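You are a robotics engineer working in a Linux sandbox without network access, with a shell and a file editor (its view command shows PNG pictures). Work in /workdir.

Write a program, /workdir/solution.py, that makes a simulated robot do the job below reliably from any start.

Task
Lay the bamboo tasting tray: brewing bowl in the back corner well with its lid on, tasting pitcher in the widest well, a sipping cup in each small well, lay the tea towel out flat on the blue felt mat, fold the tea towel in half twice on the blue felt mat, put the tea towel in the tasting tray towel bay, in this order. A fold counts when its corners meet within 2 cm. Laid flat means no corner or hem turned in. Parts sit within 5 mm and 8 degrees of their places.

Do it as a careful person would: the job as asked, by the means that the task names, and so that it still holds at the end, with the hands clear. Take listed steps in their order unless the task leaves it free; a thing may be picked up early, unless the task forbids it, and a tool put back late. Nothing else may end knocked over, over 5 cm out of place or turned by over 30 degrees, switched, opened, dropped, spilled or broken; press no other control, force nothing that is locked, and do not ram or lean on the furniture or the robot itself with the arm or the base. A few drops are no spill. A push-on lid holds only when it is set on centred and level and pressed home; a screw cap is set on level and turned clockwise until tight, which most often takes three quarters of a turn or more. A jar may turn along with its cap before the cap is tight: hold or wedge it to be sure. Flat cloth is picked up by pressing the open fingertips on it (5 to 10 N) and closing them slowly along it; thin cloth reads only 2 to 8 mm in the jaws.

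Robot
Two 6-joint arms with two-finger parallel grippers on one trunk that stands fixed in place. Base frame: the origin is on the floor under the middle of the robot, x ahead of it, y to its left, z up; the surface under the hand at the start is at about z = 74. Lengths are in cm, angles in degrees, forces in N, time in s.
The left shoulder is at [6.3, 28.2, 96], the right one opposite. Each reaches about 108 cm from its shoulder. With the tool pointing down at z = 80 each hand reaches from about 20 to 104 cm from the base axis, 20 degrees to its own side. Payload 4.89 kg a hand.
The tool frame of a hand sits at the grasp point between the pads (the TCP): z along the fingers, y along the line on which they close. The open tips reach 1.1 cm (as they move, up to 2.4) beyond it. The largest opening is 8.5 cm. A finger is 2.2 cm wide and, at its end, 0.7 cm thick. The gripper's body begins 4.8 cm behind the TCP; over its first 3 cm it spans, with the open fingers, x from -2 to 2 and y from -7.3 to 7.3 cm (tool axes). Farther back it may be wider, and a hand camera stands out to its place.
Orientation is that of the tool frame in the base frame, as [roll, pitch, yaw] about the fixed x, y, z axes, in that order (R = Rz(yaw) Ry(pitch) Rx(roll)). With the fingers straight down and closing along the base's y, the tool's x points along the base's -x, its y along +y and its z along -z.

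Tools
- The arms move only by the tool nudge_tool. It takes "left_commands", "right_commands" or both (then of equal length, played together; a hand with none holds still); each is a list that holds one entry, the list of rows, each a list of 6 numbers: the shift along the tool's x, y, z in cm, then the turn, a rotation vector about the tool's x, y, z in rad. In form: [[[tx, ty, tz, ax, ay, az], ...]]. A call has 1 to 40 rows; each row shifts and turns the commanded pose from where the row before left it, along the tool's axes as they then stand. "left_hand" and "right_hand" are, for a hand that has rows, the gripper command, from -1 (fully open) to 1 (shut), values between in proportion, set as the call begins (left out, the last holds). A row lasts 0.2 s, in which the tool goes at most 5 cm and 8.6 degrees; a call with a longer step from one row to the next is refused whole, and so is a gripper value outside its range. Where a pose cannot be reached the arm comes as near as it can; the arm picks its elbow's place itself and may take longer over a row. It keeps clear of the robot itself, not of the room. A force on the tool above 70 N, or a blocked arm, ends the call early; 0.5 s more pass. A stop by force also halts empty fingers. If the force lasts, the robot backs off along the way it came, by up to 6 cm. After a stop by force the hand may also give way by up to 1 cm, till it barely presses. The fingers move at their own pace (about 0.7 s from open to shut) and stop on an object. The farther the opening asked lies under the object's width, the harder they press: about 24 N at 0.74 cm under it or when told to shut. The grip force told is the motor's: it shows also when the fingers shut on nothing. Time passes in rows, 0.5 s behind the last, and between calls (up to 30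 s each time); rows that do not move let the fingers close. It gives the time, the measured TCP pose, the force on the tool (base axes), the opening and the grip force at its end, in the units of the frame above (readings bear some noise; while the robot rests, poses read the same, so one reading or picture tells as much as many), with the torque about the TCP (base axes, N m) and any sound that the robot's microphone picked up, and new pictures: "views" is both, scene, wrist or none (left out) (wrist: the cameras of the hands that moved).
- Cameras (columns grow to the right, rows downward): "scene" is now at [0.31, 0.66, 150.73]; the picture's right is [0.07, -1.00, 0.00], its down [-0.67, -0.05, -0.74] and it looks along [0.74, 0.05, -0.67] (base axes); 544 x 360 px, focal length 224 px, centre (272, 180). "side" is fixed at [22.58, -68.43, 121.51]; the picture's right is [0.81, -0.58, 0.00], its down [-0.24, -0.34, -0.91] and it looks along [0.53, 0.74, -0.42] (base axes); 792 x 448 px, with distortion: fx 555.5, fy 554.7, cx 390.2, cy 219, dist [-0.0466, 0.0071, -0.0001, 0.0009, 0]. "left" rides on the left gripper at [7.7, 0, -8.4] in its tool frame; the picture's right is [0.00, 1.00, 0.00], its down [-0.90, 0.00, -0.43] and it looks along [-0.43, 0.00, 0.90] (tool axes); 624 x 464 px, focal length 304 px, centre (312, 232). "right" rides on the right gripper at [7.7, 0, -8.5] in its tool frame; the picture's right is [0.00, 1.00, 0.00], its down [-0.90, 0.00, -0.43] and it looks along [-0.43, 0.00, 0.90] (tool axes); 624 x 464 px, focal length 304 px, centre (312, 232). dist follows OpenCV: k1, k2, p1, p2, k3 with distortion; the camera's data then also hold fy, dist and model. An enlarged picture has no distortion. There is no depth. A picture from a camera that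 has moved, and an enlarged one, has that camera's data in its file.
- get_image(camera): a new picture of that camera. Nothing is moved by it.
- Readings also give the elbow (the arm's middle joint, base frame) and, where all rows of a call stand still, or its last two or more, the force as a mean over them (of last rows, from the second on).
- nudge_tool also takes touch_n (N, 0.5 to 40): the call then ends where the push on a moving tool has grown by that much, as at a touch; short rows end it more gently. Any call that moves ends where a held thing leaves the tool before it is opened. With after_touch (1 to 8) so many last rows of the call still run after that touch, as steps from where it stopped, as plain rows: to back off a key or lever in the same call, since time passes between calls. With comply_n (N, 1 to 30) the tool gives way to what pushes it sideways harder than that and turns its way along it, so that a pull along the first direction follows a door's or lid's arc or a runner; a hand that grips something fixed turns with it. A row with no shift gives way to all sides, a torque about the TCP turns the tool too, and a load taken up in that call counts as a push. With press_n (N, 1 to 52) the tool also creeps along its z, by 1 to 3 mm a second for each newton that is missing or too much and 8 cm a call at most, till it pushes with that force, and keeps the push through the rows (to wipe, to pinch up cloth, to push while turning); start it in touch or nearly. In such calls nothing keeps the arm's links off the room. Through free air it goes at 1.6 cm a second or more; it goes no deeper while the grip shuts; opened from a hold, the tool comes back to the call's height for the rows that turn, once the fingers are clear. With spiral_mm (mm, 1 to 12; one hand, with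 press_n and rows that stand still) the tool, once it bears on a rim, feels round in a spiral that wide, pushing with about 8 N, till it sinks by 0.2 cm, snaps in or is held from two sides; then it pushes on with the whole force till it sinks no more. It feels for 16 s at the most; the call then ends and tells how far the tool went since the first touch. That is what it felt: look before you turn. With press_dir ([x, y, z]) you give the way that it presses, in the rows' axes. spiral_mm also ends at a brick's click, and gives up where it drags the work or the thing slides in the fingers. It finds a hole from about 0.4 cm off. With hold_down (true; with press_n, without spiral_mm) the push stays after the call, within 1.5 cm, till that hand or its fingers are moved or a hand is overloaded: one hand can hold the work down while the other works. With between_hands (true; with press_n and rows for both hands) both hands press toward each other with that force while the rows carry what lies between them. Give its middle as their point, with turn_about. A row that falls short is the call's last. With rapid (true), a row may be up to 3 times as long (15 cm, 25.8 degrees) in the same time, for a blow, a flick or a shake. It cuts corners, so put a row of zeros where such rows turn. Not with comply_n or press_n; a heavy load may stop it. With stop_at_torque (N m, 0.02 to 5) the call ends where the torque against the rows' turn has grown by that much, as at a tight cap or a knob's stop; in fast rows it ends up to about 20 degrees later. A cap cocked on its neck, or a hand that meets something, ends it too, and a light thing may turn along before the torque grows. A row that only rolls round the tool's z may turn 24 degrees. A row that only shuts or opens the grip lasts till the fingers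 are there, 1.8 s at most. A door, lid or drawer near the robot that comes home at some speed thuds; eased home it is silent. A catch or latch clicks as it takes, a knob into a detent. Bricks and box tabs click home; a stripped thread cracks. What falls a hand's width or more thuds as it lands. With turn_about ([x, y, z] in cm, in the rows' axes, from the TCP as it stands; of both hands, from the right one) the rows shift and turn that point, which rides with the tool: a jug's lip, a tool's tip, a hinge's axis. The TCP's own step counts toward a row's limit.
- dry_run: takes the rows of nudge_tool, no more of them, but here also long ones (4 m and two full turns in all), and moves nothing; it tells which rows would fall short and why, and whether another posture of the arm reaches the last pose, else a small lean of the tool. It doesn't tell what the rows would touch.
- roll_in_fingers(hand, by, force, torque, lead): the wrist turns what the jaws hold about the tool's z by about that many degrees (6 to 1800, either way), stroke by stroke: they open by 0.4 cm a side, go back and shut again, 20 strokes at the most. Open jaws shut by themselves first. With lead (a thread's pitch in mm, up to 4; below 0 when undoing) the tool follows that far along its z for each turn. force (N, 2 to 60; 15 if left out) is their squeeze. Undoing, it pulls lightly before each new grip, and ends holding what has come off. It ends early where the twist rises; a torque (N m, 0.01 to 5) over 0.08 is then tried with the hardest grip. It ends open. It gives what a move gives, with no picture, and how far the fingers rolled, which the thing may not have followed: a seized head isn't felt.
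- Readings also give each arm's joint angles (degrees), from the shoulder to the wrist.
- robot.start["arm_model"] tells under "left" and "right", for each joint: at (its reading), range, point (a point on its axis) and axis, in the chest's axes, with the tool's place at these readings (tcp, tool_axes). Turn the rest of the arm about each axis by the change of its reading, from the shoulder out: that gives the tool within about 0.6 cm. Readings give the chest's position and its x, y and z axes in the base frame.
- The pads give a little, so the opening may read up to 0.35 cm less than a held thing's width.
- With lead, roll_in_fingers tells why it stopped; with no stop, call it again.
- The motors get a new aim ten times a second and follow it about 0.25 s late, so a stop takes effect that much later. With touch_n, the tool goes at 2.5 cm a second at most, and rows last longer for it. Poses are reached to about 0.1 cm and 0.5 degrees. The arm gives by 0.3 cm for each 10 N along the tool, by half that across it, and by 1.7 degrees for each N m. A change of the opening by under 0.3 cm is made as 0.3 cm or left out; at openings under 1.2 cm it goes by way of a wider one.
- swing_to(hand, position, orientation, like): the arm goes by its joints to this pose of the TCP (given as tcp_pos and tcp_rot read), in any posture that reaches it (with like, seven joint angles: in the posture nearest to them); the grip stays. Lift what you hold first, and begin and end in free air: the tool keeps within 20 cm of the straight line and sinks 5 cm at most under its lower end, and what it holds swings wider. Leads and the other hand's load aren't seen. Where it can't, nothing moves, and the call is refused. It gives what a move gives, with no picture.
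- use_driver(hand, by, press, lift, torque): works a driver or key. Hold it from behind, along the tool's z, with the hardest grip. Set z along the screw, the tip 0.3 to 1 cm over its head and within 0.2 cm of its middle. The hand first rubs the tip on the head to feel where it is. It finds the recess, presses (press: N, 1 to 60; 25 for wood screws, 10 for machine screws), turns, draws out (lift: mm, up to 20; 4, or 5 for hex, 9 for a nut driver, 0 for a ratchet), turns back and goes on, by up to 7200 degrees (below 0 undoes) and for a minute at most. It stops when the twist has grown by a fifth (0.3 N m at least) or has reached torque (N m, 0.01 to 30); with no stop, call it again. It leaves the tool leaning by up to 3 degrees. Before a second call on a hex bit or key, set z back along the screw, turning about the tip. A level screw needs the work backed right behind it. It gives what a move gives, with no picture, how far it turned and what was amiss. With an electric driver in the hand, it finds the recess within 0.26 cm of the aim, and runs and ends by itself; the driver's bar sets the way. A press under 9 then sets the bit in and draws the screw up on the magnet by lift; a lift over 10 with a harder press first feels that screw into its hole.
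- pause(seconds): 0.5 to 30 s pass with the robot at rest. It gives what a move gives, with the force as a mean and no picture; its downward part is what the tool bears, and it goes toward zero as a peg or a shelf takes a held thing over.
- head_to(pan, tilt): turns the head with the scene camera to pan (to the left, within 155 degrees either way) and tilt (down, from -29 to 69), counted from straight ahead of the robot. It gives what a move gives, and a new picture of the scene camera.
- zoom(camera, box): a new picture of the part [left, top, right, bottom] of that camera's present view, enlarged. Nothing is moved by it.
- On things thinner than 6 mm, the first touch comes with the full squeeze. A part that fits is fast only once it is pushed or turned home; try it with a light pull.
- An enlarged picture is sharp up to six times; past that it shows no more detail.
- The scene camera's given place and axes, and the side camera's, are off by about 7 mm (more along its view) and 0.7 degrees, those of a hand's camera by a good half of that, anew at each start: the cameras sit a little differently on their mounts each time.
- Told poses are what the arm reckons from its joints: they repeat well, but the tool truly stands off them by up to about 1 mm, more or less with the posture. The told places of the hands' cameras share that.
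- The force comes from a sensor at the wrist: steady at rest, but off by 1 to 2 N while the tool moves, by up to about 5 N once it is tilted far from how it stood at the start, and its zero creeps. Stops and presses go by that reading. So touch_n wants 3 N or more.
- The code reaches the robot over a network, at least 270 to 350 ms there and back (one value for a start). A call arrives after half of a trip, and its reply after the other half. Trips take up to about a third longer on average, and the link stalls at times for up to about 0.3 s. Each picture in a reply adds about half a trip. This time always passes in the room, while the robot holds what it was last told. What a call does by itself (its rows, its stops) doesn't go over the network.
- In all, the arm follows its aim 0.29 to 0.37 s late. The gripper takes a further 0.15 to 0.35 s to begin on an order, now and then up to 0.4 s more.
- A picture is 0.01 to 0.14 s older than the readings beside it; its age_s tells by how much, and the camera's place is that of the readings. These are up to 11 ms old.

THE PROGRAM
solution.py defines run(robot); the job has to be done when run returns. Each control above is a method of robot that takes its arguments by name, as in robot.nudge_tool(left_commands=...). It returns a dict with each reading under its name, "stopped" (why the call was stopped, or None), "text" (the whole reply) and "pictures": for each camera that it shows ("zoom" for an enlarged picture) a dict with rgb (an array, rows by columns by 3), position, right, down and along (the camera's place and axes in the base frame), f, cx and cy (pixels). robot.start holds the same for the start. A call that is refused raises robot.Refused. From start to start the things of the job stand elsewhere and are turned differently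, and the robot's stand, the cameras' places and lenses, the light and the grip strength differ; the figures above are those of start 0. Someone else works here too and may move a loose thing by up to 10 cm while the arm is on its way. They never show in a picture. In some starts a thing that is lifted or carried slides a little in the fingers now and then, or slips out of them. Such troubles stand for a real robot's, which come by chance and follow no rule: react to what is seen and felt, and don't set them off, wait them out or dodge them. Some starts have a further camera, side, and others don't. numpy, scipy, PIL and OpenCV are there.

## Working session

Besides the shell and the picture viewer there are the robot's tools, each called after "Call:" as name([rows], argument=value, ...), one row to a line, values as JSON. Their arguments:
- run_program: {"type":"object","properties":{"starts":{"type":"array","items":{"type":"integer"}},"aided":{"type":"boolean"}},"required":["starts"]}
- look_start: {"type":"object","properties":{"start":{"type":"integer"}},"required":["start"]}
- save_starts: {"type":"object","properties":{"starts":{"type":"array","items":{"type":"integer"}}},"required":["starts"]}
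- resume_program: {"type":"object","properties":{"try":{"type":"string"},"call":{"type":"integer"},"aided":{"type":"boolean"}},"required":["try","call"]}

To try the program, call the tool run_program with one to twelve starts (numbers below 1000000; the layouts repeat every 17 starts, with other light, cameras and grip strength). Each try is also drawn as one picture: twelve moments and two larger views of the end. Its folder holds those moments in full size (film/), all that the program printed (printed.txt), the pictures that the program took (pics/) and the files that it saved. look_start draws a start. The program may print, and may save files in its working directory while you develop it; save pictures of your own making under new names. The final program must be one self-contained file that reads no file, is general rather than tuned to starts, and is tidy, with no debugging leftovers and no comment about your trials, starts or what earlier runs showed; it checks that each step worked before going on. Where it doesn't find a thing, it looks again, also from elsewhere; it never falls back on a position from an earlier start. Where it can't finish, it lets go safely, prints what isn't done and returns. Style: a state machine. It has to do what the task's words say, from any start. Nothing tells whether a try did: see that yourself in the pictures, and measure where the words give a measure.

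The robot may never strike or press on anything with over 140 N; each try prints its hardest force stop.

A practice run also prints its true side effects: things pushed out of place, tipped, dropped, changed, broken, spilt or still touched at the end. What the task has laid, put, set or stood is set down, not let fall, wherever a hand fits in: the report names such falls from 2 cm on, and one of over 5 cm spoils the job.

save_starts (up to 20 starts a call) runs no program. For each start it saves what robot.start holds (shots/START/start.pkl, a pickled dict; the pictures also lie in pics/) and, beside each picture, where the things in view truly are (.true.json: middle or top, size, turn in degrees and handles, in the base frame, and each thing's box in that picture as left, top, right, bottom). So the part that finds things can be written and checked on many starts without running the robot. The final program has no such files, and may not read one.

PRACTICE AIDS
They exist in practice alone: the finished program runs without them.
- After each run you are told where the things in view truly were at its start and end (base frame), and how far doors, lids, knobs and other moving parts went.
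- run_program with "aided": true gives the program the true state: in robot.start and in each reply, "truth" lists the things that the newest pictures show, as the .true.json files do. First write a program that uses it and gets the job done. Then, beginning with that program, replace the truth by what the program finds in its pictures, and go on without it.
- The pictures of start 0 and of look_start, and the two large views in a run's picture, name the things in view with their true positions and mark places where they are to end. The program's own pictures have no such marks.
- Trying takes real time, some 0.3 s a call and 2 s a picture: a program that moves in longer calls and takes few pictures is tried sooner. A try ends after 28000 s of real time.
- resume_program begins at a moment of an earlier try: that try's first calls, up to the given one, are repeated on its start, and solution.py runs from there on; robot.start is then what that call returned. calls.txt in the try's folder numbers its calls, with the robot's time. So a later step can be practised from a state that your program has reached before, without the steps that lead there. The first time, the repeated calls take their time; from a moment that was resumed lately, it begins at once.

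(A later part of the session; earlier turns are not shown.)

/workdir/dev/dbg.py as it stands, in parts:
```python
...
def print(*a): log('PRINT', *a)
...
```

```bash
cd /workdir && cat src/p4_serve.py src/p8_job.py; cat tools/exp.sh tools/g.sh tools/gg.sh tools/sub.py
```

```text
# ---------------------------------------------------------------- taking and setting down tea things

@dataclass
class Grip:
    """How the tool stands to a thing's foot: its yaw, and its lean about the closing line."""
    kind: Kind
    yaw: float
    lean: float

    @property
    def opening(self):
        return min(self.kind.grip_width + 1.8, MAX_OPENING)

    def pose(self, foot):
        """The pads' lowest corner goes the thing's bite below its top; a steep lean stops short, to reach far."""
        rotation = tool_down(self.yaw, self.lean)
        sine, cosine = np.sin(np.radians(self.lean)), np.cos(np.radians(self.lean))
        aside = 0.7 * sine
        depth = (self.kind.bite - (1.1 - abs(aside)) * abs(sine)) / cosine
        short = 0.09 * (self.kind.bite - 0.8) * max(abs(self.lean) - 30, 0) * unit(lifted(rotation[:, 2], 0.0))
        top = foot + self.kind.height * UP - short
        return top + rotation @ (-aside, 0, depth - tip_reach(self.kind.grip_width)), rotation


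def raised(pose, by):
    return pose[0] + by * UP, pose[1]


class Table:
    """What is known of the things on the table, and the planning of grips among them."""

    def __init__(self, body, mat):
        self.body, self.mat = body, mat
        self.tray = None
        self.things = []

    def clearance(self, points, but):
        return min([tray_clearance(self.tray, points), points[:, 2].min() - TABLE_Z + 0.5]
                   + [thing.clearance(points) for thing in self.things if not any(thing is other for other in but)])

    def grip_cost(self, grip, foot, but):
        """Infinite where the arm cannot come down on the place; else lower the more room it has."""
        pose = grip.pose(foot)
        arm_room = min(self.body.room({"left": raised(pose, by)}) for by in (0.0, HOVER))
        if arm_room < 0.8:
            return np.inf
        finger_room = min(self.clearance(gripper_points(*pose, opening), but)
                          for opening in (grip.opening, grip.kind.grip_width))
        if finger_room < 0.15:
            return np.inf
        return 60 * max(1.0 - finger_room, 0) + 10 * max(2.5 - arm_room, 0) + 0.02 * abs(grip.yaw + 60)

    def best_release(self, grip, goal, but, turn_by):
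        """The cost and the grip for setting a held thing down, turned by the wanted angle if it can be."""
        wanted = grip.yaw + (turn_by or 0.0)
        options = [replace(grip, yaw=wrap(wanted + more)) for more in range(0, 360, 15)]
        return min(((self.grip_cost(option, goal, but)
                     + abs(wrap(option.yaw - wanted)) * (0.02 if turn_by is None else 2.0), option)
                    for option in options), key=lambda pair: pair[0])

    def plan_grip(self, thing, goal, but, turn_by):
        """The grip that suits both the thing's place and its goal best, with as little lean as may be."""
        best, least = None, np.inf
        for lean in sorted(range(-45, 46, 5), key=abs):
            lean_cost = abs(lean) * (1.0 if thing.kind is LID else 0.4)
            if lean_cost > least:
                break
            grips = [Grip(thing.kind, yaw, lean) for yaw in range(-180, 180, 15 if lean < 45 else 5)]
            for cost, grip in sorted(((self.grip_cost(grip, thing.foot, [thing]) + lean_cost, grip)
                                      for grip in grips), key=lambda pair: pair[0])[:1 if turn_by is None else 8]:
                if cost < least:
                    cost += self.best_release(grip, goal, but, turn_by)[0]
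                    best, least = (grip, cost) if cost < least else (best, least)
        return best

    def free_spot(self, thing):
        """The nearest level place for the thing that has room all round and lies within easy reach."""
        spots = Patch(self.mat.centre + (0, 20), 26.0, 1.0).points.reshape(-1, 2)
        good = ((np.abs(self.mat.outside(spots)) > 4) & (self.tray.outside(spots) > 7)
                & (spots[:, 0] > self.mat.centre[0] - 10) & (spots[:, 1] < self.mat.centre[1] + 45)
                & (np.linalg.norm(spots - self.body.arm["left"].base[:2], axis=1) < 93))
        for other in self.things:
            good &= np.linalg.norm(spots - other.foot[:2], axis=1) > 9
        spot = min(spots[good], key=lambda spot: dist(spot, thing.foot[:2]))
        return lifted(spot, MAT_Z if self.mat.outside(spot) < 0 else TABLE_Z)

    def carry_path(self, grip, foot, release, goal, but):
        """The lowest way from foot to above goal that is clear even if the thing slides down the fingers."""
        along = lifted(goal - foot, 0.0)
        share = max(0.5, 1 - 9 / max(np.linalg.norm(along), 1))
        yaws = [np.degrees(self.body.arm["left"].blendable(*end)[3]) for end in (grip.pose(foot), release.pose(goal))]
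        between = replace(grip, yaw=np.interp(share, (0, 1), yaws))
        outline = lifted(grip.kind.radius * direction(np.arange(0, 360, 30)).T, 0.9 - grip.kind.bite)
        offset = grip.pose(np.zeros(3))
        lowest = max(RIM_Z + 0.2 + grip.kind.bite, foot[2] + 1.5)
        for low, detour in product(lowest + np.arange(10), (0, -7, 7, -14, 14)):
            via, high = foot + share * along + detour * np.cross(UP, unit(along)), max(low, goal[2] + 1.5)
            path = [grip.pose(lifted(foot, low)), *(between.pose(lifted(via, z)) for z in sorted({low, high})),
                    release.pose(lifted(goal, high))]
            poses = [step["left"] for step in self.body.steps({"left": path[1:]}, 1.5, {"left": path[0]})]
            points = np.vstack([np.vstack([gripper_points(position, rotation, grip.kind.grip_width),
                                           position - rotation @ offset[1].T @ offset[0] + outline])
                                for position, rotation in poses])
            at_ends = [self.clearance(np.vstack([gripper_points(*pose, grip.kind.grip_width), place + outline]), but)
                       for pose, place in ((path[0], lifted(foot, low)), (path[-1], lifted(goal, high)))]
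            if (self.clearance(points, but) > max(min(1.2, min(at_ends) - 0.1), 0.1)
                    and self.body.is_free({"left": path[1:]}, {"left": path[0]})):
                return path
        raise Trouble(f"no way to carry the {grip.kind.name}")


# ---------------------------------------------------------------- the job

class Job:
    """A state machine: each state is a method that does one step, checks it and gives the next state."""

    def __init__(self, robot):
        self.robot = robot
        self.body = Body(robot)
        self.mat = self.table = None
        self.visits = Counter()
        self.to_do = ["lay the tea things in the tray", "lay the towel out flat", "fold the towel twice",
                      "put the towel in the bay"]
        self.fallback = self.find_mat
        self.bowl_offset = np.zeros(2)
        self.thing = self.grip = self.turn_by = self.target = None

    def run(self):
        state = self.find_mat
        while state is not None:
            self.visits[state.__name__] += 1
            if self.visits[state.__name__] > MOST_VISITS.get(state.__name__, 12):
                break
            try:
                state = state()
            except (Trouble, self.robot.Refused) as trouble:
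                print(f"{state.__name__}: {trouble}")
                self.let_go()
                state = self.fallback
        self.let_go()
        print("Not done: " + "; ".join(self.to_do) if self.to_do else "Done.")

    def let_go(self):
        """Set down whatever the hands hold, open them and lift them clear."""
        body = self.body
        for hand in HANDS:
            if body.squeeze(hand) > 2 and body.opening(hand) > 1.2:
                body.shift([hand], (TABLE_Z + 2 - body.position(hand)[2]) * UP, step=0.3, touch_n=4)
                body.hold([hand], opening=min(body.opening(hand) + 1.8, MAX_OPENING))
            if body.position(hand)[2] < TABLE_Z + 14:
                body.shift([hand], (TABLE_Z + 15 - body.position(hand)[2]) * UP)
            if body.opening(hand) < MAX_OPENING - 0.3:
                body.hold([hand], opening=MAX_OPENING)

    def park(self, hand):
        place = self.mat.centre + (-17, 34 * SIDE[hand])
        self.body.travel(hand, (lifted(place, TABLE_Z + 28), tool_down()), opening=MAX_OPENING)

    # ---- finding the work place

    def find_mat(self):
        """Find the mat with the head's camera, turning the head if it isn't in the picture."""
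        pan = (0, 30, -30)[(self.visits["find_mat"] - 1) % 3]
        view = View.of(self.robot.head_to(pan=pan, tilt=45)["pictures"]["scene"], self.body.gains["scene"])
        view = replace(view, clear=(view.hsv[..., 0] > 211).astype(np.float32) + (view.hsv[..., 0] < 190))
        self.mat = rough_place([view], BLUE, MAT_Z, Rect(np.array([82.0, 0.0]), 0.0, np.array([70.0, 150.0])), 6.0)
        if self.mat is None:
            return self.find_mat
        return self.calibrate_cameras

    def calibrate_cameras(self):
        """Each hand looks at the mat from several sides, which shows how its camera is really mounted."""
        body = self.body
        for hand, other in (("right", "left"), ("left", "right")):
            self.park(other)
            body.camera_error[hand], views = np.zeros(6), []
            for x, y, z, yaw, lean in ((-4, 3, 29, 80, 0), (-11, 8, 26, 0, 0), (0, 0, 14, 0, 0),
                                       (-1, 3, 16, -90, -15), (-4, 3, 29, -90, 0)):
                place = lifted(self.mat.centre + (x, y * SIDE[hand]), TABLE_Z + z)
                body.travel(hand, (place, tool_down(yaw * SIDE[hand], lean)), opening=MAX_OPENING, settle=1)
                views.append(body.look(hand))
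            result = calibrate(views, self.mat.centre)
            if result is None:
                raise Trouble("the mat's outline is not clear")
            body.camera_error[hand], self.mat = result
        body.walls = self.mat.centre + (TABLE_BACK, TABLE_LEFT) + WALL_GAP
        self.table = Table(body, self.mat)
        self.fallback = self.inspect_tray
        return self.inspect_tray

    # ---- the tea things

    def survey(self):
        """Look over the table's left part, and from further places if something is missing."""
        body, table, views = self.body, self.table, []
        area = Rect(self.mat.centre + (5, 25), 0.0, np.array([58.0, 80.0]))
        for places in (((-1, 8), (5, 24), (9, 41), (-5, 41)), ((-12, -5), (-8, 20), (10, 30), (-8, 48))):
            for place in sorted(places, key=lambda place: place[1], reverse=body.position("left")[1] > 22):
                body.travel("left", (lifted(self.mat.centre + place, TABLE_Z + 23), tool_down(-110, -25)), settle=1)
                views.append(body.look("left"))
            table.tray = find_tray(views, area, table.tray)
            if table.tray is None:
                continue
            table.things = find_things(views, area, table.tray, self.mat)
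            lid = self.seated(LID, lifted(table.tray.at(*WELLS[0][1]), WELL_Z + LID_SEAT), 1.5)
            if lid is not None:
                table.things = [thing for thing in table.things if thing.kind is not BOWL]
                table.things.append(Thing(BOWL, lifted(table.tray.at(*WELLS[0][1] + self.bowl_offset), WELL_Z)))
            if len(table.things) + (self.grip is not None) >= sum(kind.count for kind in KINDS):
                break
        if table.tray is None:
            raise Trouble("the tray is not to be seen")
        return views

    def seated(self, kind, goal, within=0.35):
        return next((thing for thing in self.table.things if thing.kind is kind
                     and dist(thing.foot[:2], goal[:2]) < within and abs(thing.foot[2] - goal[2]) < 0.5), None)

    def goal(self, kind, well):
        if kind is LID:
            return lifted(self.table.tray.at(*well + self.bowl_offset), WELL_Z + LID_SEAT)
        return lifted(self.table.tray.at(*well), WELL_Z)

    def inspect_tray(self):
        """See which things sit in their places, and choose the next one."""
        self.grip = None
        views, table, done = self.survey(), self.table, []
        for kind, well, _ in (WELLS[0], (LID, *WELLS[0][1:]), *WELLS[1:]):
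            goal = self.goal(kind, well)
            thing = self.seated(kind, goal)
            if thing is None:
                break
            done.append(thing)
            if kind is BOWL:
                self.bowl_offset = table.tray.local(thing.foot) - well
        else:
            self.to_do.pop(0)
            return self.after_tray()
        spare = [thing for thing in table.things if thing.kind is kind and not any(thing is d for d in done)]
        if not spare:
            raise Trouble(f"the {kind.name} is not to be seen")
        self.thing, self.target = min(spare, key=lambda thing: dist(thing.foot, goal)), goal
        self.turn_by = wrap(table.tray.yaw - spout_heading(views, self.thing)) if kind is PITCHER else None
        return self.take_thing

    def ignored(self):
        """The things that the held one may come close to."""
        return [self.thing] + [thing for thing in self.table.things if thing.kind is BOWL and self.thing.kind is LID
                               and thing.foot[2] > TABLE_Z + 1]

    def take_thing(self):
        """Come down on the thing, looking again on the way, and grip it."""
        body, table, thing = self.body, self.table, self.thing
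        kind = thing.kind
        grip = table.plan_grip(thing, self.target, self.ignored(), self.turn_by)
        if grip is None:
            self.target, self.turn_by = table.free_spot(thing), None
            grip = table.plan_grip(thing, self.target, self.ignored(), None)
        if grip is None:
            raise Trouble(f"no way to take the {kind.name}")
        body.travel("left", raised(grip.pose(thing.foot), HOVER), opening=MAX_OPENING, settle=1)
        for height in (kind.bite + 1.5, 0.0):
            view = body.look("left")
            seen = locate([view], kind, thing.foot, 1.0)
            if seen.score < LEAST_SCORE or dist(seen.foot, thing.foot) > 0.7 or self.neighbour_moved(view):
                self.let_go()
                return self.inspect_tray
            thing.foot = seen.foot
            if height:
                body.go({"left": [raised(grip.pose(thing.foot), height)]}, step=2.5, opening=grip.opening, settle=1)
        if body.move({"left": [grip.pose(thing.foot)]}, step=0.3, touch_n=5):
            if body.position("left")[2] > grip.pose(thing.foot)[0][2] + 0.4:
                raise Trouble(f"the fingers met something beside the {kind.name}")
            body.shift(["left"], 0.12 * UP)
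        body.hold(["left"], opening=max(kind.grip_width - 1.2, 0.0))
        if abs(body.opening("left") - kind.grip_width) > 0.55 or body.squeeze("left") < 5:
            body.hold(["left"], opening=grip.opening)
            raise Trouble(f"the {kind.name} is not in the fingers")
        self.grip = grip
        return self.carry_thing

    def neighbour_moved(self, view):
        """Whether a thing that this picture should show is gone from its place."""
        for thing in self.table.things:
            rim = lifted(thing.foot[:2] + thing.kind.radius * direction(np.arange(0, 360, 30)).T, thing.top)
            if (thing is not self.thing and thing.foot[2] < TABLE_Z + 1 and dist(thing.foot, self.thing.foot) < 18
                    and view.sample(view.clear, rim[None]).min() > 0.9
                    and locate([view], thing.kind, thing.foot, 0.8).score < 0.7 * LEAST_SCORE):
                return True
        return False

    def carry_thing(self):
        """Lift the thing and carry it low to its place; it goes back if it slides or the tray has moved."""
        body, table, grip, thing = self.body, self.table, self.grip, self.thing
        foot = body.position("left") - grip.pose(np.zeros(3))[0]
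        cost, release = table.best_release(grip, self.target, self.ignored(), self.turn_by)
        if cost == np.inf:
            raise Trouble(f"no room to set the {thing.kind.name} down")
        path = table.carry_path(grip, foot, release, self.target, self.ignored())
        gripped = body.look("left")
        body.go({"left": path[:1]}, step=1.2, settle=2)
        if sameness(gripped, body.look("left"), thing) < LEAST_SAMENESS:
            print(f"The {thing.kind.name} has slid in the fingers.")
            self.target = foot
            return self.set_thing_down
        body.go({"left": path[1:]}, step=2.5, settle=1)
        if body.opening("left") < thing.kind.grip_width - 0.8:
            raise Trouble(f"the {thing.kind.name} has left the fingers")
        if table.tray.outside(self.target) < 0 and fit_tray([body.look("left")], table.tray, 0.45)[1] < 0.2:
            print("The tray is no longer where it was.")
            body.go({"left": path[-2::-1]}, step=2.5)
            self.target = foot
        else:
            self.grip = release
        return self.set_thing_down

    def set_thing_down(self):
        """Lower the thing till it touches; if it meets the edge of its seat, feel round for the lowest spot."""
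        body = self.body
        position, rotation = self.grip.pose(self.target)

        def height_at(offset, rise):
            for stop, rise in ((0.7, rise), (-1.3, 0.0)):
                z = body.position("left")[2] + rise
                body.go({"left": [raised(body.pose("left"), rise), (lifted(position[:2] + offset, z), rotation)]},
                        step=0.5)
                if body.shift(["left"], (position[2] + stop - z) * UP, step=0.13, touch_n=3.5):
                    break
            return body.position("left")[2] - position[2]

        offsets = [np.zeros(2), *(0.35 * direction(np.arange(0, 360, 60)).T)]
        heights = [height_at(offsets[0], 0.0)]
        if self.table.tray.outside(self.target) < 0:
            while heights[-1] > max(0.27, heights[0] - 0.25) and len(heights) < len(offsets):
                heights.append(height_at(offsets[len(heights)], 0.9))
            if heights[-1] > max(0.27, heights[0] - 0.25):
                height_at(offsets[0], 0.9)
        body.hold(["left"], opening=self.grip.opening)
        body.shift(["left"], (HOVER - 2) * UP, step=2.0)
        body.hold(["left"], opening=MAX_OPENING)
        return self.inspect_tray


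MOST_VISITS = {"find_mat": 6, "calibrate_cameras": 3, "inspect_tray": 20, "take_thing": 16, "carry_thing": 14,
               "set_thing_down": 14}


def run(robot):
    Job(robot).run()
#!/bin/bash
# exp.sh file... : all src, plus helpers and the experiment
cd /workdir; cat src/p*.py dev/dbg.py "$@" > solution.py; python3 -m py_compile solution.py && date
#!/bin/bash
# g.sh RUN pattern [width]
cd /workdir; for d in $(ls -d runs/$1_start* | sort -t t -k3 -n); do echo "== $d"; grep -E "$2" $d/log.txt | sed -E 's/array//g; s/np.float64//g; s/  +/ /g' | cut -c1-${3:-230}; done
#!/bin/bash
# compact gaps
/workdir/tools/g.sh $1 "$2" ${3:-200} | sed -E "s/\[\(\[.*//; s/: \(([0-9.]+), ([0-9.]+)\)/=\2/g; s/'//g; s/([0-9]\.[0-9])[0-9]{3,}/\1/g; s/left/l/g; s/right/r/g; s/runs.//; s/\} \[\[.*/}/; s/<run_path>.//"
def sub(f,a,b):
    f='/workdir/'+f; s=open(f).read(); assert s.count(a)==1,(f,a[:60],s.count(a)); open(f,'w').write(s.replace(a,b))
def between(f,a,b,new):
    """replace from the start of a up to (not including) b"""
    f='/workdir/'+f; s=open(f).read(); assert s.count(a)==1,(f,a[:60],s.count(a)); i=s.index(a); j=s.index(b,i+len(a)) if b else len(s); open(f,'w').write(s[:i]+new+s[j:])
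```

View /workdir/out/m.png

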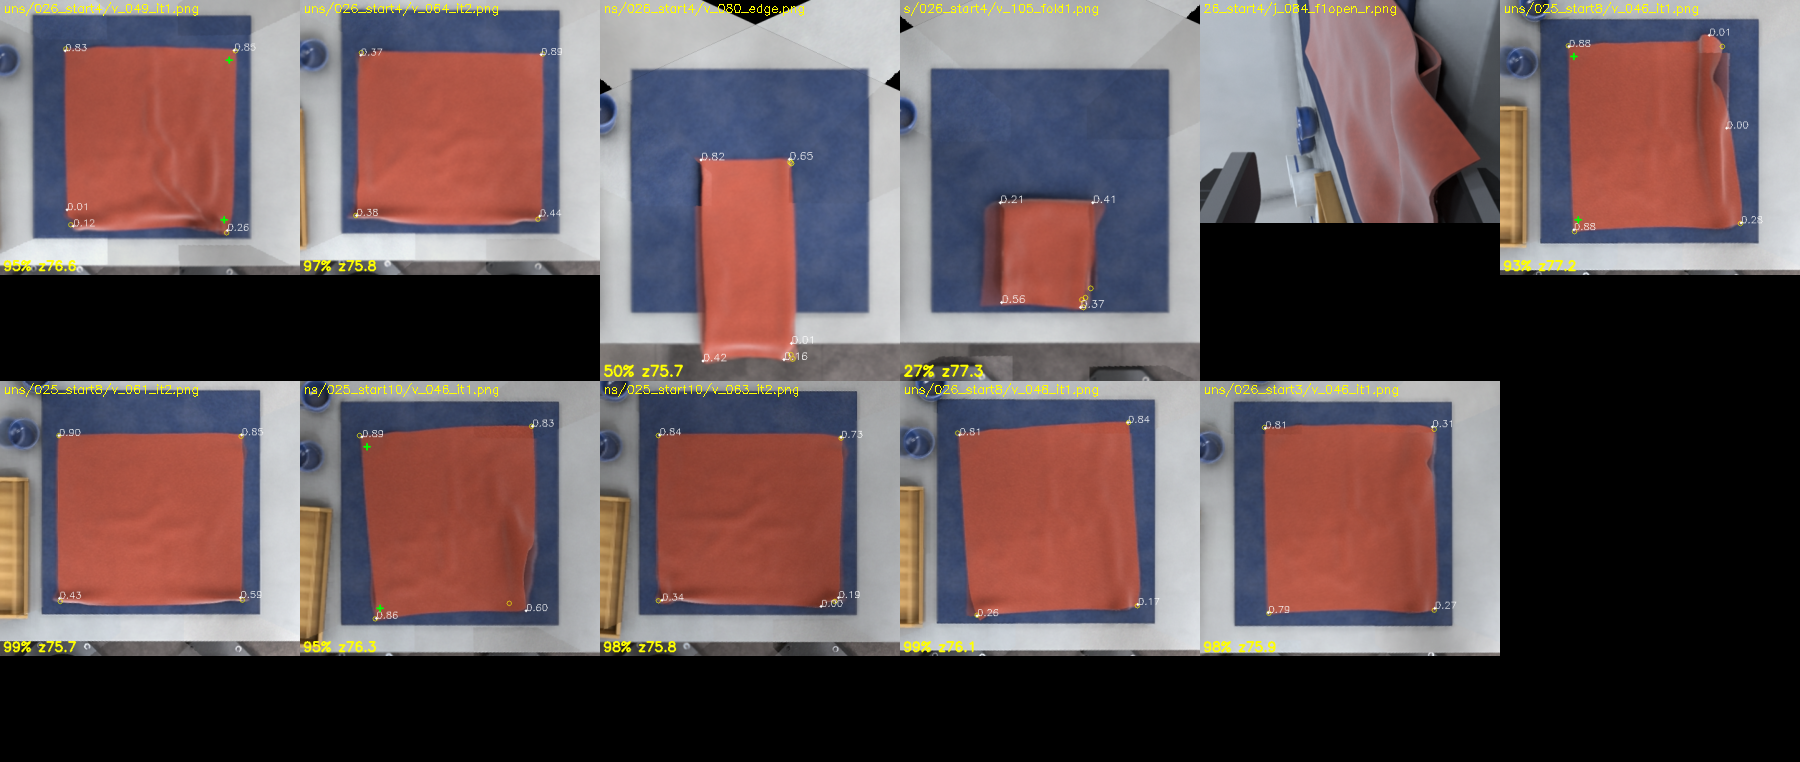

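```bash
cd /workdir && tools/g.sh 026 "VARIANT|^MID|^HELD|^OVER|^GAPS1|^GRAB (f1|bay) " 260 | sed -E "s/([0-9]\.[0-9]{2})[0-9]{3,}/\1/g; s/'//g; s/left/l/g; s/right/r/g" | cut -c1-235 | head -90
```

```text
== runs/026_start0
VARIANT keep one walk
GRAB f1 [(0.29, 23.6), (0.29, 23.7)] [([59.14, -0.88, 77.72]), ([ 59.15, -10.32, 77.59])]
HELD [[57.7, -12.6, 77.9], [83.3, -11.8, 74.5], [83.4, -12.6, 74.7], [58.0, -12.4, 77.9]] {l: (1.55), r: (1.93)}
MID {l: ([64.85, 3.21]), r: ([ 64.13, -10.84])} {l: ([ 2.5 , -2.79]), r: ([2.5 , 2.75])} {03: (0.6, 0.6), 12: (0.7, 0.7)}
GAPS1 {01: (0.1, 0.1), 02: (0.6, 0.7), 03: (0.6, 0.6), 12: (0.6, 0.6), 13: (0.7, 0.8), 23: (0.8, 0.9)} [[64.1, -10.5, 74.8], [64.0, -10.5, 74.7], [64.0, -11.1, 74.5], [64.7, -10.7, 74.9]]
OVER {l: (-6.00), r: (-5.44)}
OVER {l: (-3.17), r: (-3.11)}
OVER {l: (-0.92), r: (-1.53)}
GRAB bay [(0.0, 16.8), (0.0, 19.0)] [([59.13, 0.18, 77.56]), ([59.16, -8.95, 77.63])]
HELD [[60.1, -11.4, 74.3], [60.4, -11.4, 74.1], [60.8, -12.0, 74.1], [60.8, -11.6, 74.7]] {l: (-0.92), r: (-1.52)}
== runs/026_start1
VARIANT keep lean walk
GRAB f1 [(0.29, 20.4), (0.29, 20.6)] [([59.23, -0.79, 77.68]), ([ 59.23, -10.49, 77.61])]
HELD [[57.6, -12.5, 77.9], [83.4, -11.6, 74.5], [83.7, -12.1, 74.8], [57.9, -12.2, 77.9]] {l: (1.35), r: (1.98)}
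MID {l: ([65.34, 2.99]), r: ([ 64.68, -11.03])} {l: ([ 2.36, -2.78]), r: ([2.5 , 2.74])} {03: (0.3, 0.3), 12: (0.7, 0.7)}
GAPS1 {01: (0.4, 0.5), 02: (0.9, 0.9), 03: (0.6, 0.7), 12: (0.7, 0.7), 13: (0.9, 1.0), 23: (1.0, 1.2)} [[64.4, -10.4, 74.8], [64.1, -10.7, 74.6], [64.4, -11.3, 74.5], [65.0, -10.5, 75.1]]
OVER {l: (-6.49), r: (-5.67)}
OVER {l: (-2.96), r: (-2.72)}
OVER {l: (1.59), r: (-1.28)}
== runs/026_start2
VARIANT regrip two adv
GRAB f1 [(0.23, 35.6), (0.23, 35.7)] [([59.15, -0.28, 77.64]), ([59.18, -9.81, 77.68])]
HELD [[57.5, -12.1, 78.1], [83.5, -11.9, 74.5], [83.9, -12.2, 74.7], [58.2, -12.1, 78.0]] {l: (1.65), r: (1.79)}
MID {l: ([65.05, 3.65]), r: ([ 64.82, -10.56])} {l: ([ 2.5, -2.9]), r: ([2.5 , 2.87])} {03: (0.2, 0.3), 12: (0.6, 0.6)}
GAPS1 {01: (0.6, 0.7), 02: (0.6, 0.7), 03: (0.5, 0.7), 12: (0.6, 0.6), 13: (1.1, 1.3), 23: (0.9, 1.1)} [[64.7, -10.3, 74.8], [64.1, -10.3, 74.5], [64.4, -10.8, 74.5], [65.2, -10.5, 75.2]]
OVER {l: (-6.15), r: (-5.66)}
OVER {l: (2.03), r: (1.84)}
GRAB bay [(0.39, 35.9), (0.39, 35.7)] [([59.24, 0.86, 77.62]), ([59.18, -9.49, 77.62])]
HELD [[58.2, -10.7, 77.9], [58.0, -10.8, 77.9], [58.3, -11.4, 77.8], [58.6, -10.9, 77.9]] {l: (2.03), r: (1.84)}
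== runs/026_start3
VARIANT keep back adv
GRAB f1 [(0.24, 30.5), (0.24, 30.5)] [([59.16, -0.89, 77.6 ]), ([ 59.19, -10.47, 77.65])]
HELD [[57.7, -12.5, 78.1], [83.3, -11.5, 74.5], [83.4, -12.2, 74.6], [57.9, -12.6, 78.1]] {l: (1.42), r: (1.67)}
MID {l: ([66.03, 4.53]), r: ([64.55, -9.19])} {l: ([ 2.42, -2.87]), r: ([2.5 , 2.78])} {03: (0.5, 0.5), 12: (1.2, 1.2)}
GAPS1 {01: (0.8, 0.8), 02: (1.7, 1.7), 03: (0.8, 1.1), 12: (1.2, 1.2), 13: (0.9, 1.3), 23: (1.0, 1.4)} [[64.4, -8.5, 74.7], [64.3, -9.3, 74.5], [65.3, -9.9, 74.5], [65.1, -8.9, 75.4]]
OVER {l: (-7.21), r: (-5.90)}
OVER {l: (-5.72), r: (-4.64)}
OVER {l: (0.38), r: (-0.67)}
GRAB bay [(0.0, 24.3), (0.0, 25.5)] [([59.16, 2.76, 77.64]), ([59.14, -8.37, 77.71])]
HELD [[58.3, -9.8, 74.1], [58.8, -10.5, 74.1], [59.8, -10.8, 74.1], [59.0, -10.0, 74.6]] {l: (0.91), r: (0.30)}
== runs/026_start4
VARIANT keep one walk
GRAB f1 [(0.28, 24.2), (0.25, 23.3)] [([59.2 , -1.36, 77.59]), ([59.22, -8.53, 77.63])]
HELD [[85.2, -11.3, 74.5], [85.0, -11.5, 74.6], [56.9, -11.3, 77.0], [58.5, -11.2, 77.0]] {l: (2.39), r: (2.35)}
MID {l: ([64.87, 2.67]), r: ([ 65.36, -10.34])} {l: ([ 2.5 , -2.73]), r: ([2.5, 2.7])} {01: (1.6, 1.9), 23: (0.6, 1.4)}
GAPS1 {01: (1.6, 1.9), 02: (1.4, 1.5), 03: (0.6, 0.7), 12: (3.0, 3.0), 13: (2.1, 2.2), 23: (1.1, 1.1)} [[65.2, -10.6, 74.6], [66.6, -11.4, 75.6], [63.8, -10.3, 75.1], [64.9, -10.1, 75.0]]
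OVER {l: (-5.89), r: (-5.18)}
OVER {l: (1.72), r: (1.82)}
GRAB bay [(0.28, 23.8), (0.25, 23.6)] [([59.25, -1.15, 77.66]), ([59.25, -9.25, 77.64])]
HELD [[58.2, -11.2, 74.6], [59.7, -12.0, 75.3], [58.4, -11.2, 77.8], [59.4, -10.6, 77.6]] {l: (1.72), r: (1.82)}
== runs/026_start5
VARIANT regrip lean adv
GRAB f1 [(0.24, 30.5), (0.24, 30.5)] [([59.28, -0.46, 77.63]), ([59.31, -9.39, 77.61])]
HELD [[57.5, -12.3, 77.6], [83.5, -11.5, 74.5], [83.8, -11.2, 74.6], [58.1, -11.9, 77.9]] {l: (1.79), r: (2.07)}
MID {l: ([65.95, 3.33]), r: ([ 65.2 , -10.53])} {l: ([ 2.5 , -2.87]), r: ([2.5 , 2.74])} {03: (2.0, 2.1), 12: (0.2, 0.3)}
GAPS1 {01: (0.6, 0.6), 02: (0.6, 0.6), 03: (0.4, 1.1), 12: (0.2, 0.2), 13: (0.1, 1.0), 23: (0.2, 1.1)} [[64.6, -10.9, 74.6], [65.1, -10.6, 74.6], [65.2, -10.8, 74.5], [65.0, -10.7, 75.6]]
OVER {l: (-6.74), r: (-6.14)}
OVER {l: (1.48), r: (1.54)}
OVER {l: (2.07), r: (2.04)}
GRAB bay [(0.4, 30.9), (0.4, 30.8)] [([59.35, -0. , 77.69]), ([59.29, -9.37, 77.65])]
HELD [[58.0, -11.2, 77.9], [58.6, -11.0, 77.7], [58.6, -11.2, 77.6], [58.5, -11.1, 77.9]] {l: (2.07), r: (2.04)}
== runs/026_start6
VARIANT keep two walk
GRAB f1 [(0.24, 42.7), (0.24, 42.6)] [([59.26, -0.85, 77.64]), ([ 59.23, -10.53, 77.58])]
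HELD [[57.7, -12.4, 77.9], [83.4, -11.5, 74.5], [83.5, -12.2, 74.6], [58.1, -12.7, 77.9]] {l: (1.53), r: (1.66)}
MID {l: ([65.42, 2.51]), r: ([ 65.31, -11.74])} {l: ([ 2.5 , -2.83]), r: ([2.5 , 2.84])} {03: (0.2, 0.5), 12: (0.1, 0.2)}
GAPS1 {01: (0.9, 0.9), 02: (1.1, 1.1), 03: (0.9, 1.1), 12: (0.1, 0.2), 13: (0.2, 0.7), 23: (0.3, 0.9)} [[64.4, -11.1, 74.6], [65.1, -11.7, 74.6], [65.2, -11.8, 74.5], [65.2, -11.5, 75.3]]
OVER {l: (-6.50), r: (-5.79)}
OVER {l: (1.72), r: (2.07)}
GRAB bay [(0.36, 42.9), (0.27, 42.5)] [([59.31, -0.03, 77.58]), ([ 59.28, -10.06, 77.69])]
HELD [[58.1, -11.3, 78.0], [59.2, -12.0, 77.7], [59.4, -12.2, 77.6], [58.6, -11.7, 77.9]] {l: (1.72), r: (2.07)}
== runs/026_start7
VARIANT keep back adv
GRAB f1 [(0.23, 24.1), (0.29, 23.6)] [([59.14, -0.79, 77.63]), ([ 59.14, -10.62, 77.63])]
HELD [[57.7, -12.5, 78.0], [83.3, -12.0, 74.5], [83.1, -12.4, 74.6], [57.9, -12.8, 78.0]] {l: (1.28), r: (1.51)}
MID {l: ([66.74, 3.77]), r: ([ 65.12, -10.01])} {l: ([ 2.29, -2.77]), r: ([2.5 , 2.82])} {03: (0.2, 0.5), 12: (0.1, 0.2)}
GAPS1 {01: (1.1, 1.1), 02: (1.3, 1.3), 03: (0.6, 1.0), 12: (0.1, 0.2), 13: (0.6, 0.9), 23: (0.7, 1.1)} [[64.3, -9.4, 74.5], [65.1, -10.2, 74.6], [65.2, -10.3, 74.5], [64.7, -9.8, 75.3]]
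OVER {l: (-7.02), r: (-5.83)}
== runs/026_start8
VARIANT regrip one walk
GRAB f1 [(0.29, 25.8), (0.25, 26.3)] [([59.22, -0.6 , 77.61]), ([ 59.18, -10.26, 77.59])]
HELD [[57.8, -12.6, 77.9], [83.7, -12.0, 74.5], [83.8, -12.1, 74.7], [58.7, -12.7, 77.8]] {l: (1.64), r: (1.92)}
MID {l: ([65.84, 3.12]), r: ([ 64.07, -10.79])} {l: ([ 2.5 , -2.75]), r: ([2.5, 2.8])} {03: (0.3, 0.5), 12: (0.5, 0.5)}
GAPS1 {01: (0.7, 0.7), 02: (0.9, 1.0), 03: (1.1, 1.2), 12: (0.4, 0.4), 13: (1.7, 1.8), 23: (1.8, 2.0)} [[64.6, -10.6, 74.9], [63.9, -10.6, 74.7], [63.7, -10.9, 74.5], [65.5, -11.2, 75.3]]
OVER {l: (-6.85), r: (-5.32)}
OVER {l: (1.84), r: (2.19)}
GRAB bay [(0.4, 26.1), (0.4, 25.8)] [([59.24, -0.58, 77.67]), ([59.23, -9.93, 77.6 ])]
HELD [[57.9, -11.6, 78.0], [57.1, -11.5, 78.1], [57.1, -11.9, 78.0], [58.7, -12.0, 77.9]] {l: (1.84), r: (2.19)}
== runs/026_start9
```

```bash
cd /workdir && for s in 2 5 8; do echo == $s; grep -E "^LOOK" runs/026_start$s/log.txt | sed -E 's/array//g; s/np.float64//g; s/  +/ /g' | cut -c1-260; done; cat shots/0/pics/*scene*.true.json | python3 -c "
import json,sys
d=json.load(sys.stdin)
for t in (d if isinstance(d,list) else d.get('things',d)):
    if 'towel' in str(t): print(t)
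"
```

```text
== 2
LOOK 27 it0 area 277 [ 75.26 -30.1 ] 23.7 [18.15 20.84] [14.58 12.84 20.45 14.39] [0.46 0.59 0.2 0.61] True own [[80.0, -33.5, 74.1], [85.5, -37.3, 74.1], [72.6, -39.1, 74.1], [66.9, -22.2, 74.7]] 0.37 78.1
LOOK 47 it1 area 806 [80.23 -6.61] 0.3 [30.01 27.41] [26.8 29.28 26.32 29.12] [0.29 0.21 0.23 0.17] True own [[94.9, 7.2, 74.5], [95.0, -20.2, 74.5], [65.4, -20.2, 74.5], [65.1, 6.5, 74.5]] 0.99 75.5
LOOK 72 edge area 390 [70.26 -5.21] 0.4 [27.2 14.73] [13.99 25.3 13.26 26.57] [0.37 0.37 0.82 0.46] True own [[56.4, -12.6, 72.7], [83.5, -11.9, 74.5], [83.9, -12.2, 74.7], [56.7, -12.6, 73.3]] 0.5 75.1
LOOK 94 fold1 area 207 [71.42 -3.84] -3.0 [14.13 14.97] [14.09 13.12 14.23 13.38] [0.42 0.19 0.3 0.39] True own [[64.7, -10.3, 74.8], [64.1, -10.3, 74.5], [64.4, -10.8, 74.5], [65.2, -10.5, 75.2]] 0.27 75.7
LOOK 104 pushed area 203 [63.36 -4.26] 0.3 [13.9 15.03] [14.03 12.86 14.36 12.7 ] [0.32 0.34 0.3 0.61] True own [[56.9, -11.2, 73.8], [56.8, -11.3, 73.3], [57.3, -11.7, 73.2], [57.4, -11.5, 74.4]] 0.27 75.7
LOOK 123 bay area 202 [74.91 26.3 ] 4.5 [14.06 14.88] [14.24 13.25 13.34 13.21] [0.52 0.32 0.31 0.33] True own [[69.3, 18.6, 76.3], [68.9, 18.5, 75.9], [69.3, 18.7, 75.6], [70.1, 18.4, 76.5]] 0.26 76.5
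== 5
LOOK 27 it0 area 280 [ 75.44 -30.23] 23.5 [18.23 20.87] [14.78 12.83 20.4 14.36] [0.43 0.31 0.36 0.63] True own [[80.0, -33.5, 74.1], [85.5, -37.3, 74.1], [72.6, -39.1, 74.1], [66.9, -22.2, 74.7]] 0.37 78.1
LOOK 48 it1 area 797 [79.81 -5.98] 4.4 [30.09 27.44] [26.92 27.85 25.59 29.19] [0.31 0.06 0.33 0.22] True own [[93.2, 8.8, 74.6], [95.4, -18.5, 74.5], [65.9, -20.4, 74.5], [65.4, 5.9, 74.5]] 0.98 75.6
LOOK 75 edge area 393 [70.33 -5.04] 1.3 [27.77 14.81] [13.41 24.99 13.48 26.54] [0.46 0.53 0.4 0.1 ] True own [[56.7, -12.6, 72.4], [83.5, -11.5, 74.5], [83.8, -11.2, 74.6], [56.5, -11.9, 73.8]] 0.5 75.6
LOOK 97 fold1 area 209 [72.07 -4.08] -3.5 [14.38 14.87] [14.03 13.31 14.05 13.73] [0.39 0.33 0.27 0.21] True own [[64.6, -10.9, 74.6], [65.1, -10.6, 74.6], [65.2, -10.8, 74.5], [65.0, -10.7, 75.6]] 0.26 76.1
LOOK 108 pushed area 205 [64.01 -4.43] -0.3 [14.04 14.97] [13.8 13.29 14.52 13.28] [0.38 0.2 0.3 0.56] True own [[57.1, -11.8, 74.1], [57.6, -11.4, 74.1], [57.9, -11.6, 74.0], [57.5, -11.6, 75.1]] 0.27 76.5
LOOK 119 pushed area 202 [63.36 -4.45] 0.0 [13.91 14.82] [13.79 13.22 14.27 12.97] [0.41 0.41 0.39 0.43] True own [[56.6, -11.8, 73.5], [57.1, -11.4, 73.7], [57.3, -11.6, 73.6], [56.8, -11.6, 74.5]] 0.26 76.5
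LOOK 138 bay area 199 [73.59 30.71] -3.1 [13.73 15.11] [14.32 13.22 13.75 12.73] [0.42 0.47 0.5 0.38] True own [[66.7, 23.4, 76.2], [66.3, 23.9, 75.6], [66.4, 23.8, 75.5], [67.3, 23.6, 76.8]] 0.26 76.8
== 8
LOOK 27 it0 area 279 [ 75.28 -30.22] 24.0 [18.27 20.89] [14.8 12.61 20.72 14.35] [0.46 0.78 0.31 0.45] True own [[80.0, -33.5, 74.1], [85.5, -37.3, 74.1], [72.6, -39.1, 74.1], [66.9, -22.2, 74.7]] 0.37 78.1
LOOK 48 it1 area 803 [79.65 -6.06] 3.8 [30.03 27.44] [26.75 29.53 25.43 28.92] [0.32 0.25 0.46 0.11] True own [[93.5, 8.6, 74.5], [95.2, -18.8, 74.5], [65.8, -20.2, 74.5], [64.3, 5.5, 76.1]] 0.99 76.1
LOOK 75 edge area 396 [70.23 -5.33] 1.3 [27.55 14.76] [14.03 25.54 14.02 26.69] [0.21 0.38 0.79 0.44] True own [[56.4, -12.8, 73.1], [83.7, -12.0, 74.5], [83.8, -12.1, 74.7], [56.7, -13.0, 74.0]] 0.5 75.4
LOOK 100 fold1 area 200 [71.34 -4.39] -5.0 [14.24 14.83] [14.22 12.07 14.24 13.5 ] [0.45 0.43 0.34 0.28] True own [[64.6, -10.6, 74.9], [63.9, -10.6, 74.7], [63.7, -10.9, 74.5], [65.5, -11.2, 75.3]] 0.25 76.3
LOOK 111 pushed area 190 [62.88 -4.77] -0.2 [13.27 15.29] [14.05 11.9 14.85 11.97] [0.41 0.49 0.46 0.44] True own [[56.6, -11.8, 73.3], [56.2, -11.7, 72.6], [56.4, -12.0, 72.3], [57.2, -12.3, 74.3]] 0.24 76.2
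LOOK 133 bay area 205 [73.13 25.82] 4.4 [14.53 14.91] [14.09 12.71 13.96 13.82] [0.5 0.45 0.44 0.3 ] True own [[68.0, 18.4, 75.4], [66.8, 18.5, 74.9], [66.7, 18.2, 74.7], [69.2, 18.1, 75.8]] 0.26 76.9
{'name': 'tea towel', 'centre': [77.4, -31.9, 75.4], 'corners': [[79.9, -23.4, 74.9], [66.9, -22.2, 74.7], [73.8, -42.5, 74.9], [85.7, -37.3, 75.5]], 'top_z': 78.1, 'own_corners': [[80.0, -33.5, 74.1], [85.5, -37.3, 74.1], [72.6, -39.1, 74.1], [66.9, -22.2, 74.7]], 'lies_open': 0.37, 'box': [334, 178, 379, 213]}
{'name': 'tasting tray towel bay', 'top': [73.6, 23.5, 74.6], 'size': [20.2, 19.8], 'yaw': -91.0}
```

```bash
cd /workdir && grep -hE "^SHORT|^IN [^N]" runs/026_start*/log.txt runs/025_start*/log.txt | cut -c1-200 | sort | uniq -c | head; tools/g.sh 025 "^HELD|^MID|^GAPS1|^BITE|^LOOK [0-9]+ edge" 250 | sed -E "s/([0-9]\.[0-9]{2})[0-9]{3,}/\1/g; s/'//g; s/left/l/g; s/right/r/g" | cut -c1-210 | head -40; grep -n "def clamp" -A14 dev/e17.py | cut -c1-220
```

```text
== runs/025_start0
HELD [[57.9, -12.6, 77.9], [83.8, -12.0, 74.5], [84.0, -12.6, 74.7], [58.4, -12.4, 77.9]] {l: (1.40), r: (-12.75)}
BITE 1.05
MID {l: ([65.95, 2.87]), r: ([ 65.12, -11.21])} {l: ([ 0.65, -2.09]), r: ([0.65, 2.14])} {03: (0.4, 0.8), 12: (0.2, 0.3)}
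GAPS1 {01: (1.0, 1.0), 02: (1.1, 1.1), 03: (0.8, 1.1), 12: (0.2, 0.3), 13: (0.2, 0.6), 23: (0.3, 0.8)}
HELD2 [[64.0, -11.1, 74.5], [64.9, -11.3, 74.7], [64.9, -11.5, 74.5], [64.8, -11.3, 75.4]] {01: (0.9, 0.9), 02: (1.0, 1.0), 03: (0.8, 1.2), 12: (0.2, 0.3), 13: (0.1, 0.7), 23: (0.2, 0.9)}
== runs/025_start1
LOOK 76 edge area 394 [70.15 -4.14] 9.0 [27.59 14.7 ] [14.09 25.48 14.02 26.85] [0.15 0.37 0.73 0.41] True own [[57.4, -13.3, 73.6], [84.6, -8.9, 74.5], [84.8, -9.1, 74.7], [57.7, -13.0, 74.7]] 0.51 75.3
HELD [[58.7, -12.9, 77.7], [84.6, -8.9, 74.5], [84.8, -9.1, 74.7], [60.0, -11.9, 78.9]] {l: (1.06), r: (-13.01)}
BITE 2.17
MID {l: ([66.84, 6.35]), r: ([65.88, -8.47])} {l: ([ 1.78, -2.06]), r: ([1.78, 2.14])} {12: (2.9, 2.9)}
GAPS1 {01: (1.5, 2.5), 02: (1.6, 2.5), 12: (3.0, 3.0)}
HELD2 [[64.9, -7.9, 74.5], [65.4, -9.1, 74.5], [66.5, -6.2, 74.5], [77.5, 1.7, 75.3]] {01: (1.3, 1.3), 02: (2.3, 2.3), 12: (3.1, 3.1)}
== runs/025_start2
LOOK 68 edge area 394 [70.38 -5.96] 2.2 [28.02 14.86] [14.03 26.09 13.04 27.53] [0.43 0.32 0.5 0.14] True own [[57.3, -13.0, 73.8], [84.7, -12.2, 74.5], [84.3, -12.6, 74.7], [56.9, -13.1, 74.3]] 0.5 75.7
HELD [[59.0, -13.0, 77.6], [84.7, -12.2, 74.5], [84.3, -12.6, 74.7], [58.8, -13.0, 77.7]] {l: (0.68), r: (-12.81)}
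BITE 2.26
MID {l: ([65.87, 2.04]), r: ([ 65.1 , -11.74])} {l: ([ 1.86, -2.05]), r: ([1.86, 2.1 ])} {03: (0.1, 0.1), 12: (0.4, 0.4)}
GAPS1 {01: (1.6, 1.7), 02: (1.3, 1.3), 03: (0.5, 0.5), 12: (0.4, 0.4), 13: (1.9, 2.0), 23: (1.5, 1.6)}
HELD2 [[67.3, -11.9, 74.9], [65.2, -12.0, 74.6], [65.4, -12.2, 74.5], [68.0, -12.2, 75.0]] {01: (2.1, 2.1), 02: (1.9, 2.0), 03: (0.8, 0.8), 12: (0.3, 0.3), 13: (2.8, 2.8), 23: (2.6, 2.6)}
== runs/025_start3
LOOK 68 edge area 413 [71.98 -6.41] -2.0 [28.84 14.98] [14.42 27.86 13.56 27. ] [0.06 0.39 0.41 0.28] True own [[59.9, -13.4, 74.6], [86.3, -12.1, 74.5], [84.9, -14.4, 74.5], [57.4, -12.9, 74.0]] 0.53 76.4
HELD [[59.7, -13.3, 74.7], [86.3, -12.1, 74.5], [84.9, -14.4, 74.5], [59.0, -12.4, 77.7]] {l: (1.09), r: (-12.97)}
BITE 0.62
== runs/025_start4
HELD [[58.3, -12.4, 77.9], [84.2, -11.5, 74.5], [84.2, -12.2, 74.7], [58.9, -12.6, 77.8]] {l: (1.51), r: (-12.82)}
BITE 1.05
MID {l: ([65.83, 3.11]), r: ([ 64.75, -10.73])} {l: ([ 0.66, -2.05]), r: ([0.66, 2.1 ])} {03: (0.2, 0.8), 12: (0.1, 0.3)}
GAPS1 {01: (0.8, 0.8), 02: (0.7, 0.7), 03: (0.9, 0.9), 12: (0.1, 0.2), 13: (0.1, 0.2), 23: (0.1, 0.4)}
HELD2 [[63.7, -10.7, 74.6], [64.6, -11.0, 74.7], [64.5, -11.0, 74.5], [64.6, -10.7, 75.0]] {01: (0.9, 1.0), 02: (0.9, 0.9), 03: (0.9, 1.0), 12: (0.1, 0.2), 13: (0.3, 0.4), 23: (0.3, 0.6)}
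== runs/025_start5
LOOK 72 edge area 397 [70.27 -3.98] 9.5 [27.75 14.94] [14.52 25.56 13.36 27.11] [0.24 0.27 0.83 0.31] True own [[57.5, -13.2, 73.9], [84.7, -8.6, 74.5], [84.8, -8.8, 74.7], [57.9, -13.3, 74.2]] 0.51 75.2
HELD [[58.9, -12.7, 77.6], [84.7, -8.6, 74.5], [84.9, -8.8, 74.7], [59.5, -13.0, 77.6]] {l: (1.26), r: (-12.59)}
BITE 2.16
MID {l: ([67.07, 5.73]), r: ([65.44, -8.03])} {l: ([ 1.77, -2.06]), r: ([1.77, 2.17])} {03: (0.3, 0.8), 12: (0.2, 0.4)}
GAPS1 {01: (1.1, 1.1), 02: (0.7, 0.7), 03: (1.6, 1.8), 12: (0.4, 0.4), 13: (0.7, 1.1), 23: (1.0, 1.4)}
HELD2 [[64.9, -7.6, 74.8], [65.2, -8.5, 74.6], [65.0, -8.2, 74.5], [67.3, -8.9, 75.1]] {01: (0.9, 1.0), 02: (0.6, 0.7), 03: (2.7, 2.7), 12: (0.4, 0.4), 13: (2.1, 2.2), 23: (2.4, 2.5)}
== runs/025_start6
LOOK 69 edge area 397 [70.73 -5.91] 2.5 [27.9 14.73] [13.79 26.54 13.72 27.2 ] [0.3 0.35 0.39 0.22] True own [[57.4, -13.2, 74.0], [85.0, -12.0, 74.5], [84.3, -12.3, 74.7], [57.2, -13.5, 74.1]] 0.5 75.3
HELD [[59.2, -12.7, 77.7], [85.0, -12.0, 74.5], [84.3, -12.3, 74.7], [59.0, -12.9, 77.8]] {l: (0.70), r: (-13.04)}
44:def clamp(r,c,t,lean,name,o=6.):
45-    b=c.body; edge=c.mat.centre[0]+TABLE_FRONT; O=t.outline; K={}
46-    for h in HANDS:
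47-        xs=np.arange(edge+2,edge+10); ys=[(O[np.abs(O[:,0]-x)<.3,1]*SIDE[h]).max()*SIDE[h] for x in xs]; K[h]=np.polyval(np.polyfit(xs,ys,1),edge-1)
48-    ys={h:K[h]-SIDE[h]*2. for h in HANDS}; L=lambda x,z,ln=lean: lower_tip(c,ys,edge+x,TABLE_Z+z,ln,o)
49-    b.travel_both(L(-4,10,lean/2),opening=o)
50-    why=b.move(as_paths([L(-4.2,0),L(-3.2,-3.3)]),step=3.)
51-    if why: log('SHORT',why,b.state['text'][-400:])
52-    log('IN',b.move(as_paths([L(-.55,-3.3),L(-.55,.9)]),step=1.,touch_n=8)); jaws(r,name+'open',['right']); side(r,name+'open',(edge,ys['right'],75),9)
53-    b.hold(HANDS,rows=3,opening=0.); grab(c,name); r.get_image(camera='right'); log('HELD',own(r).tolist(),K)
54-    return K
55-def slide_out(c):
56-    b=c.body; b.hold(HANDS,rows=2,opening=1.6)
57-    b.move({h:[(b.position(h)+d,b.rotation(h)) for d in ((-3.2,0,.3),(-5,0,3),(-5,0,9))] for h in HANDS},step=1.)
58-def fold_two(r,c,t,length,endlean):
```

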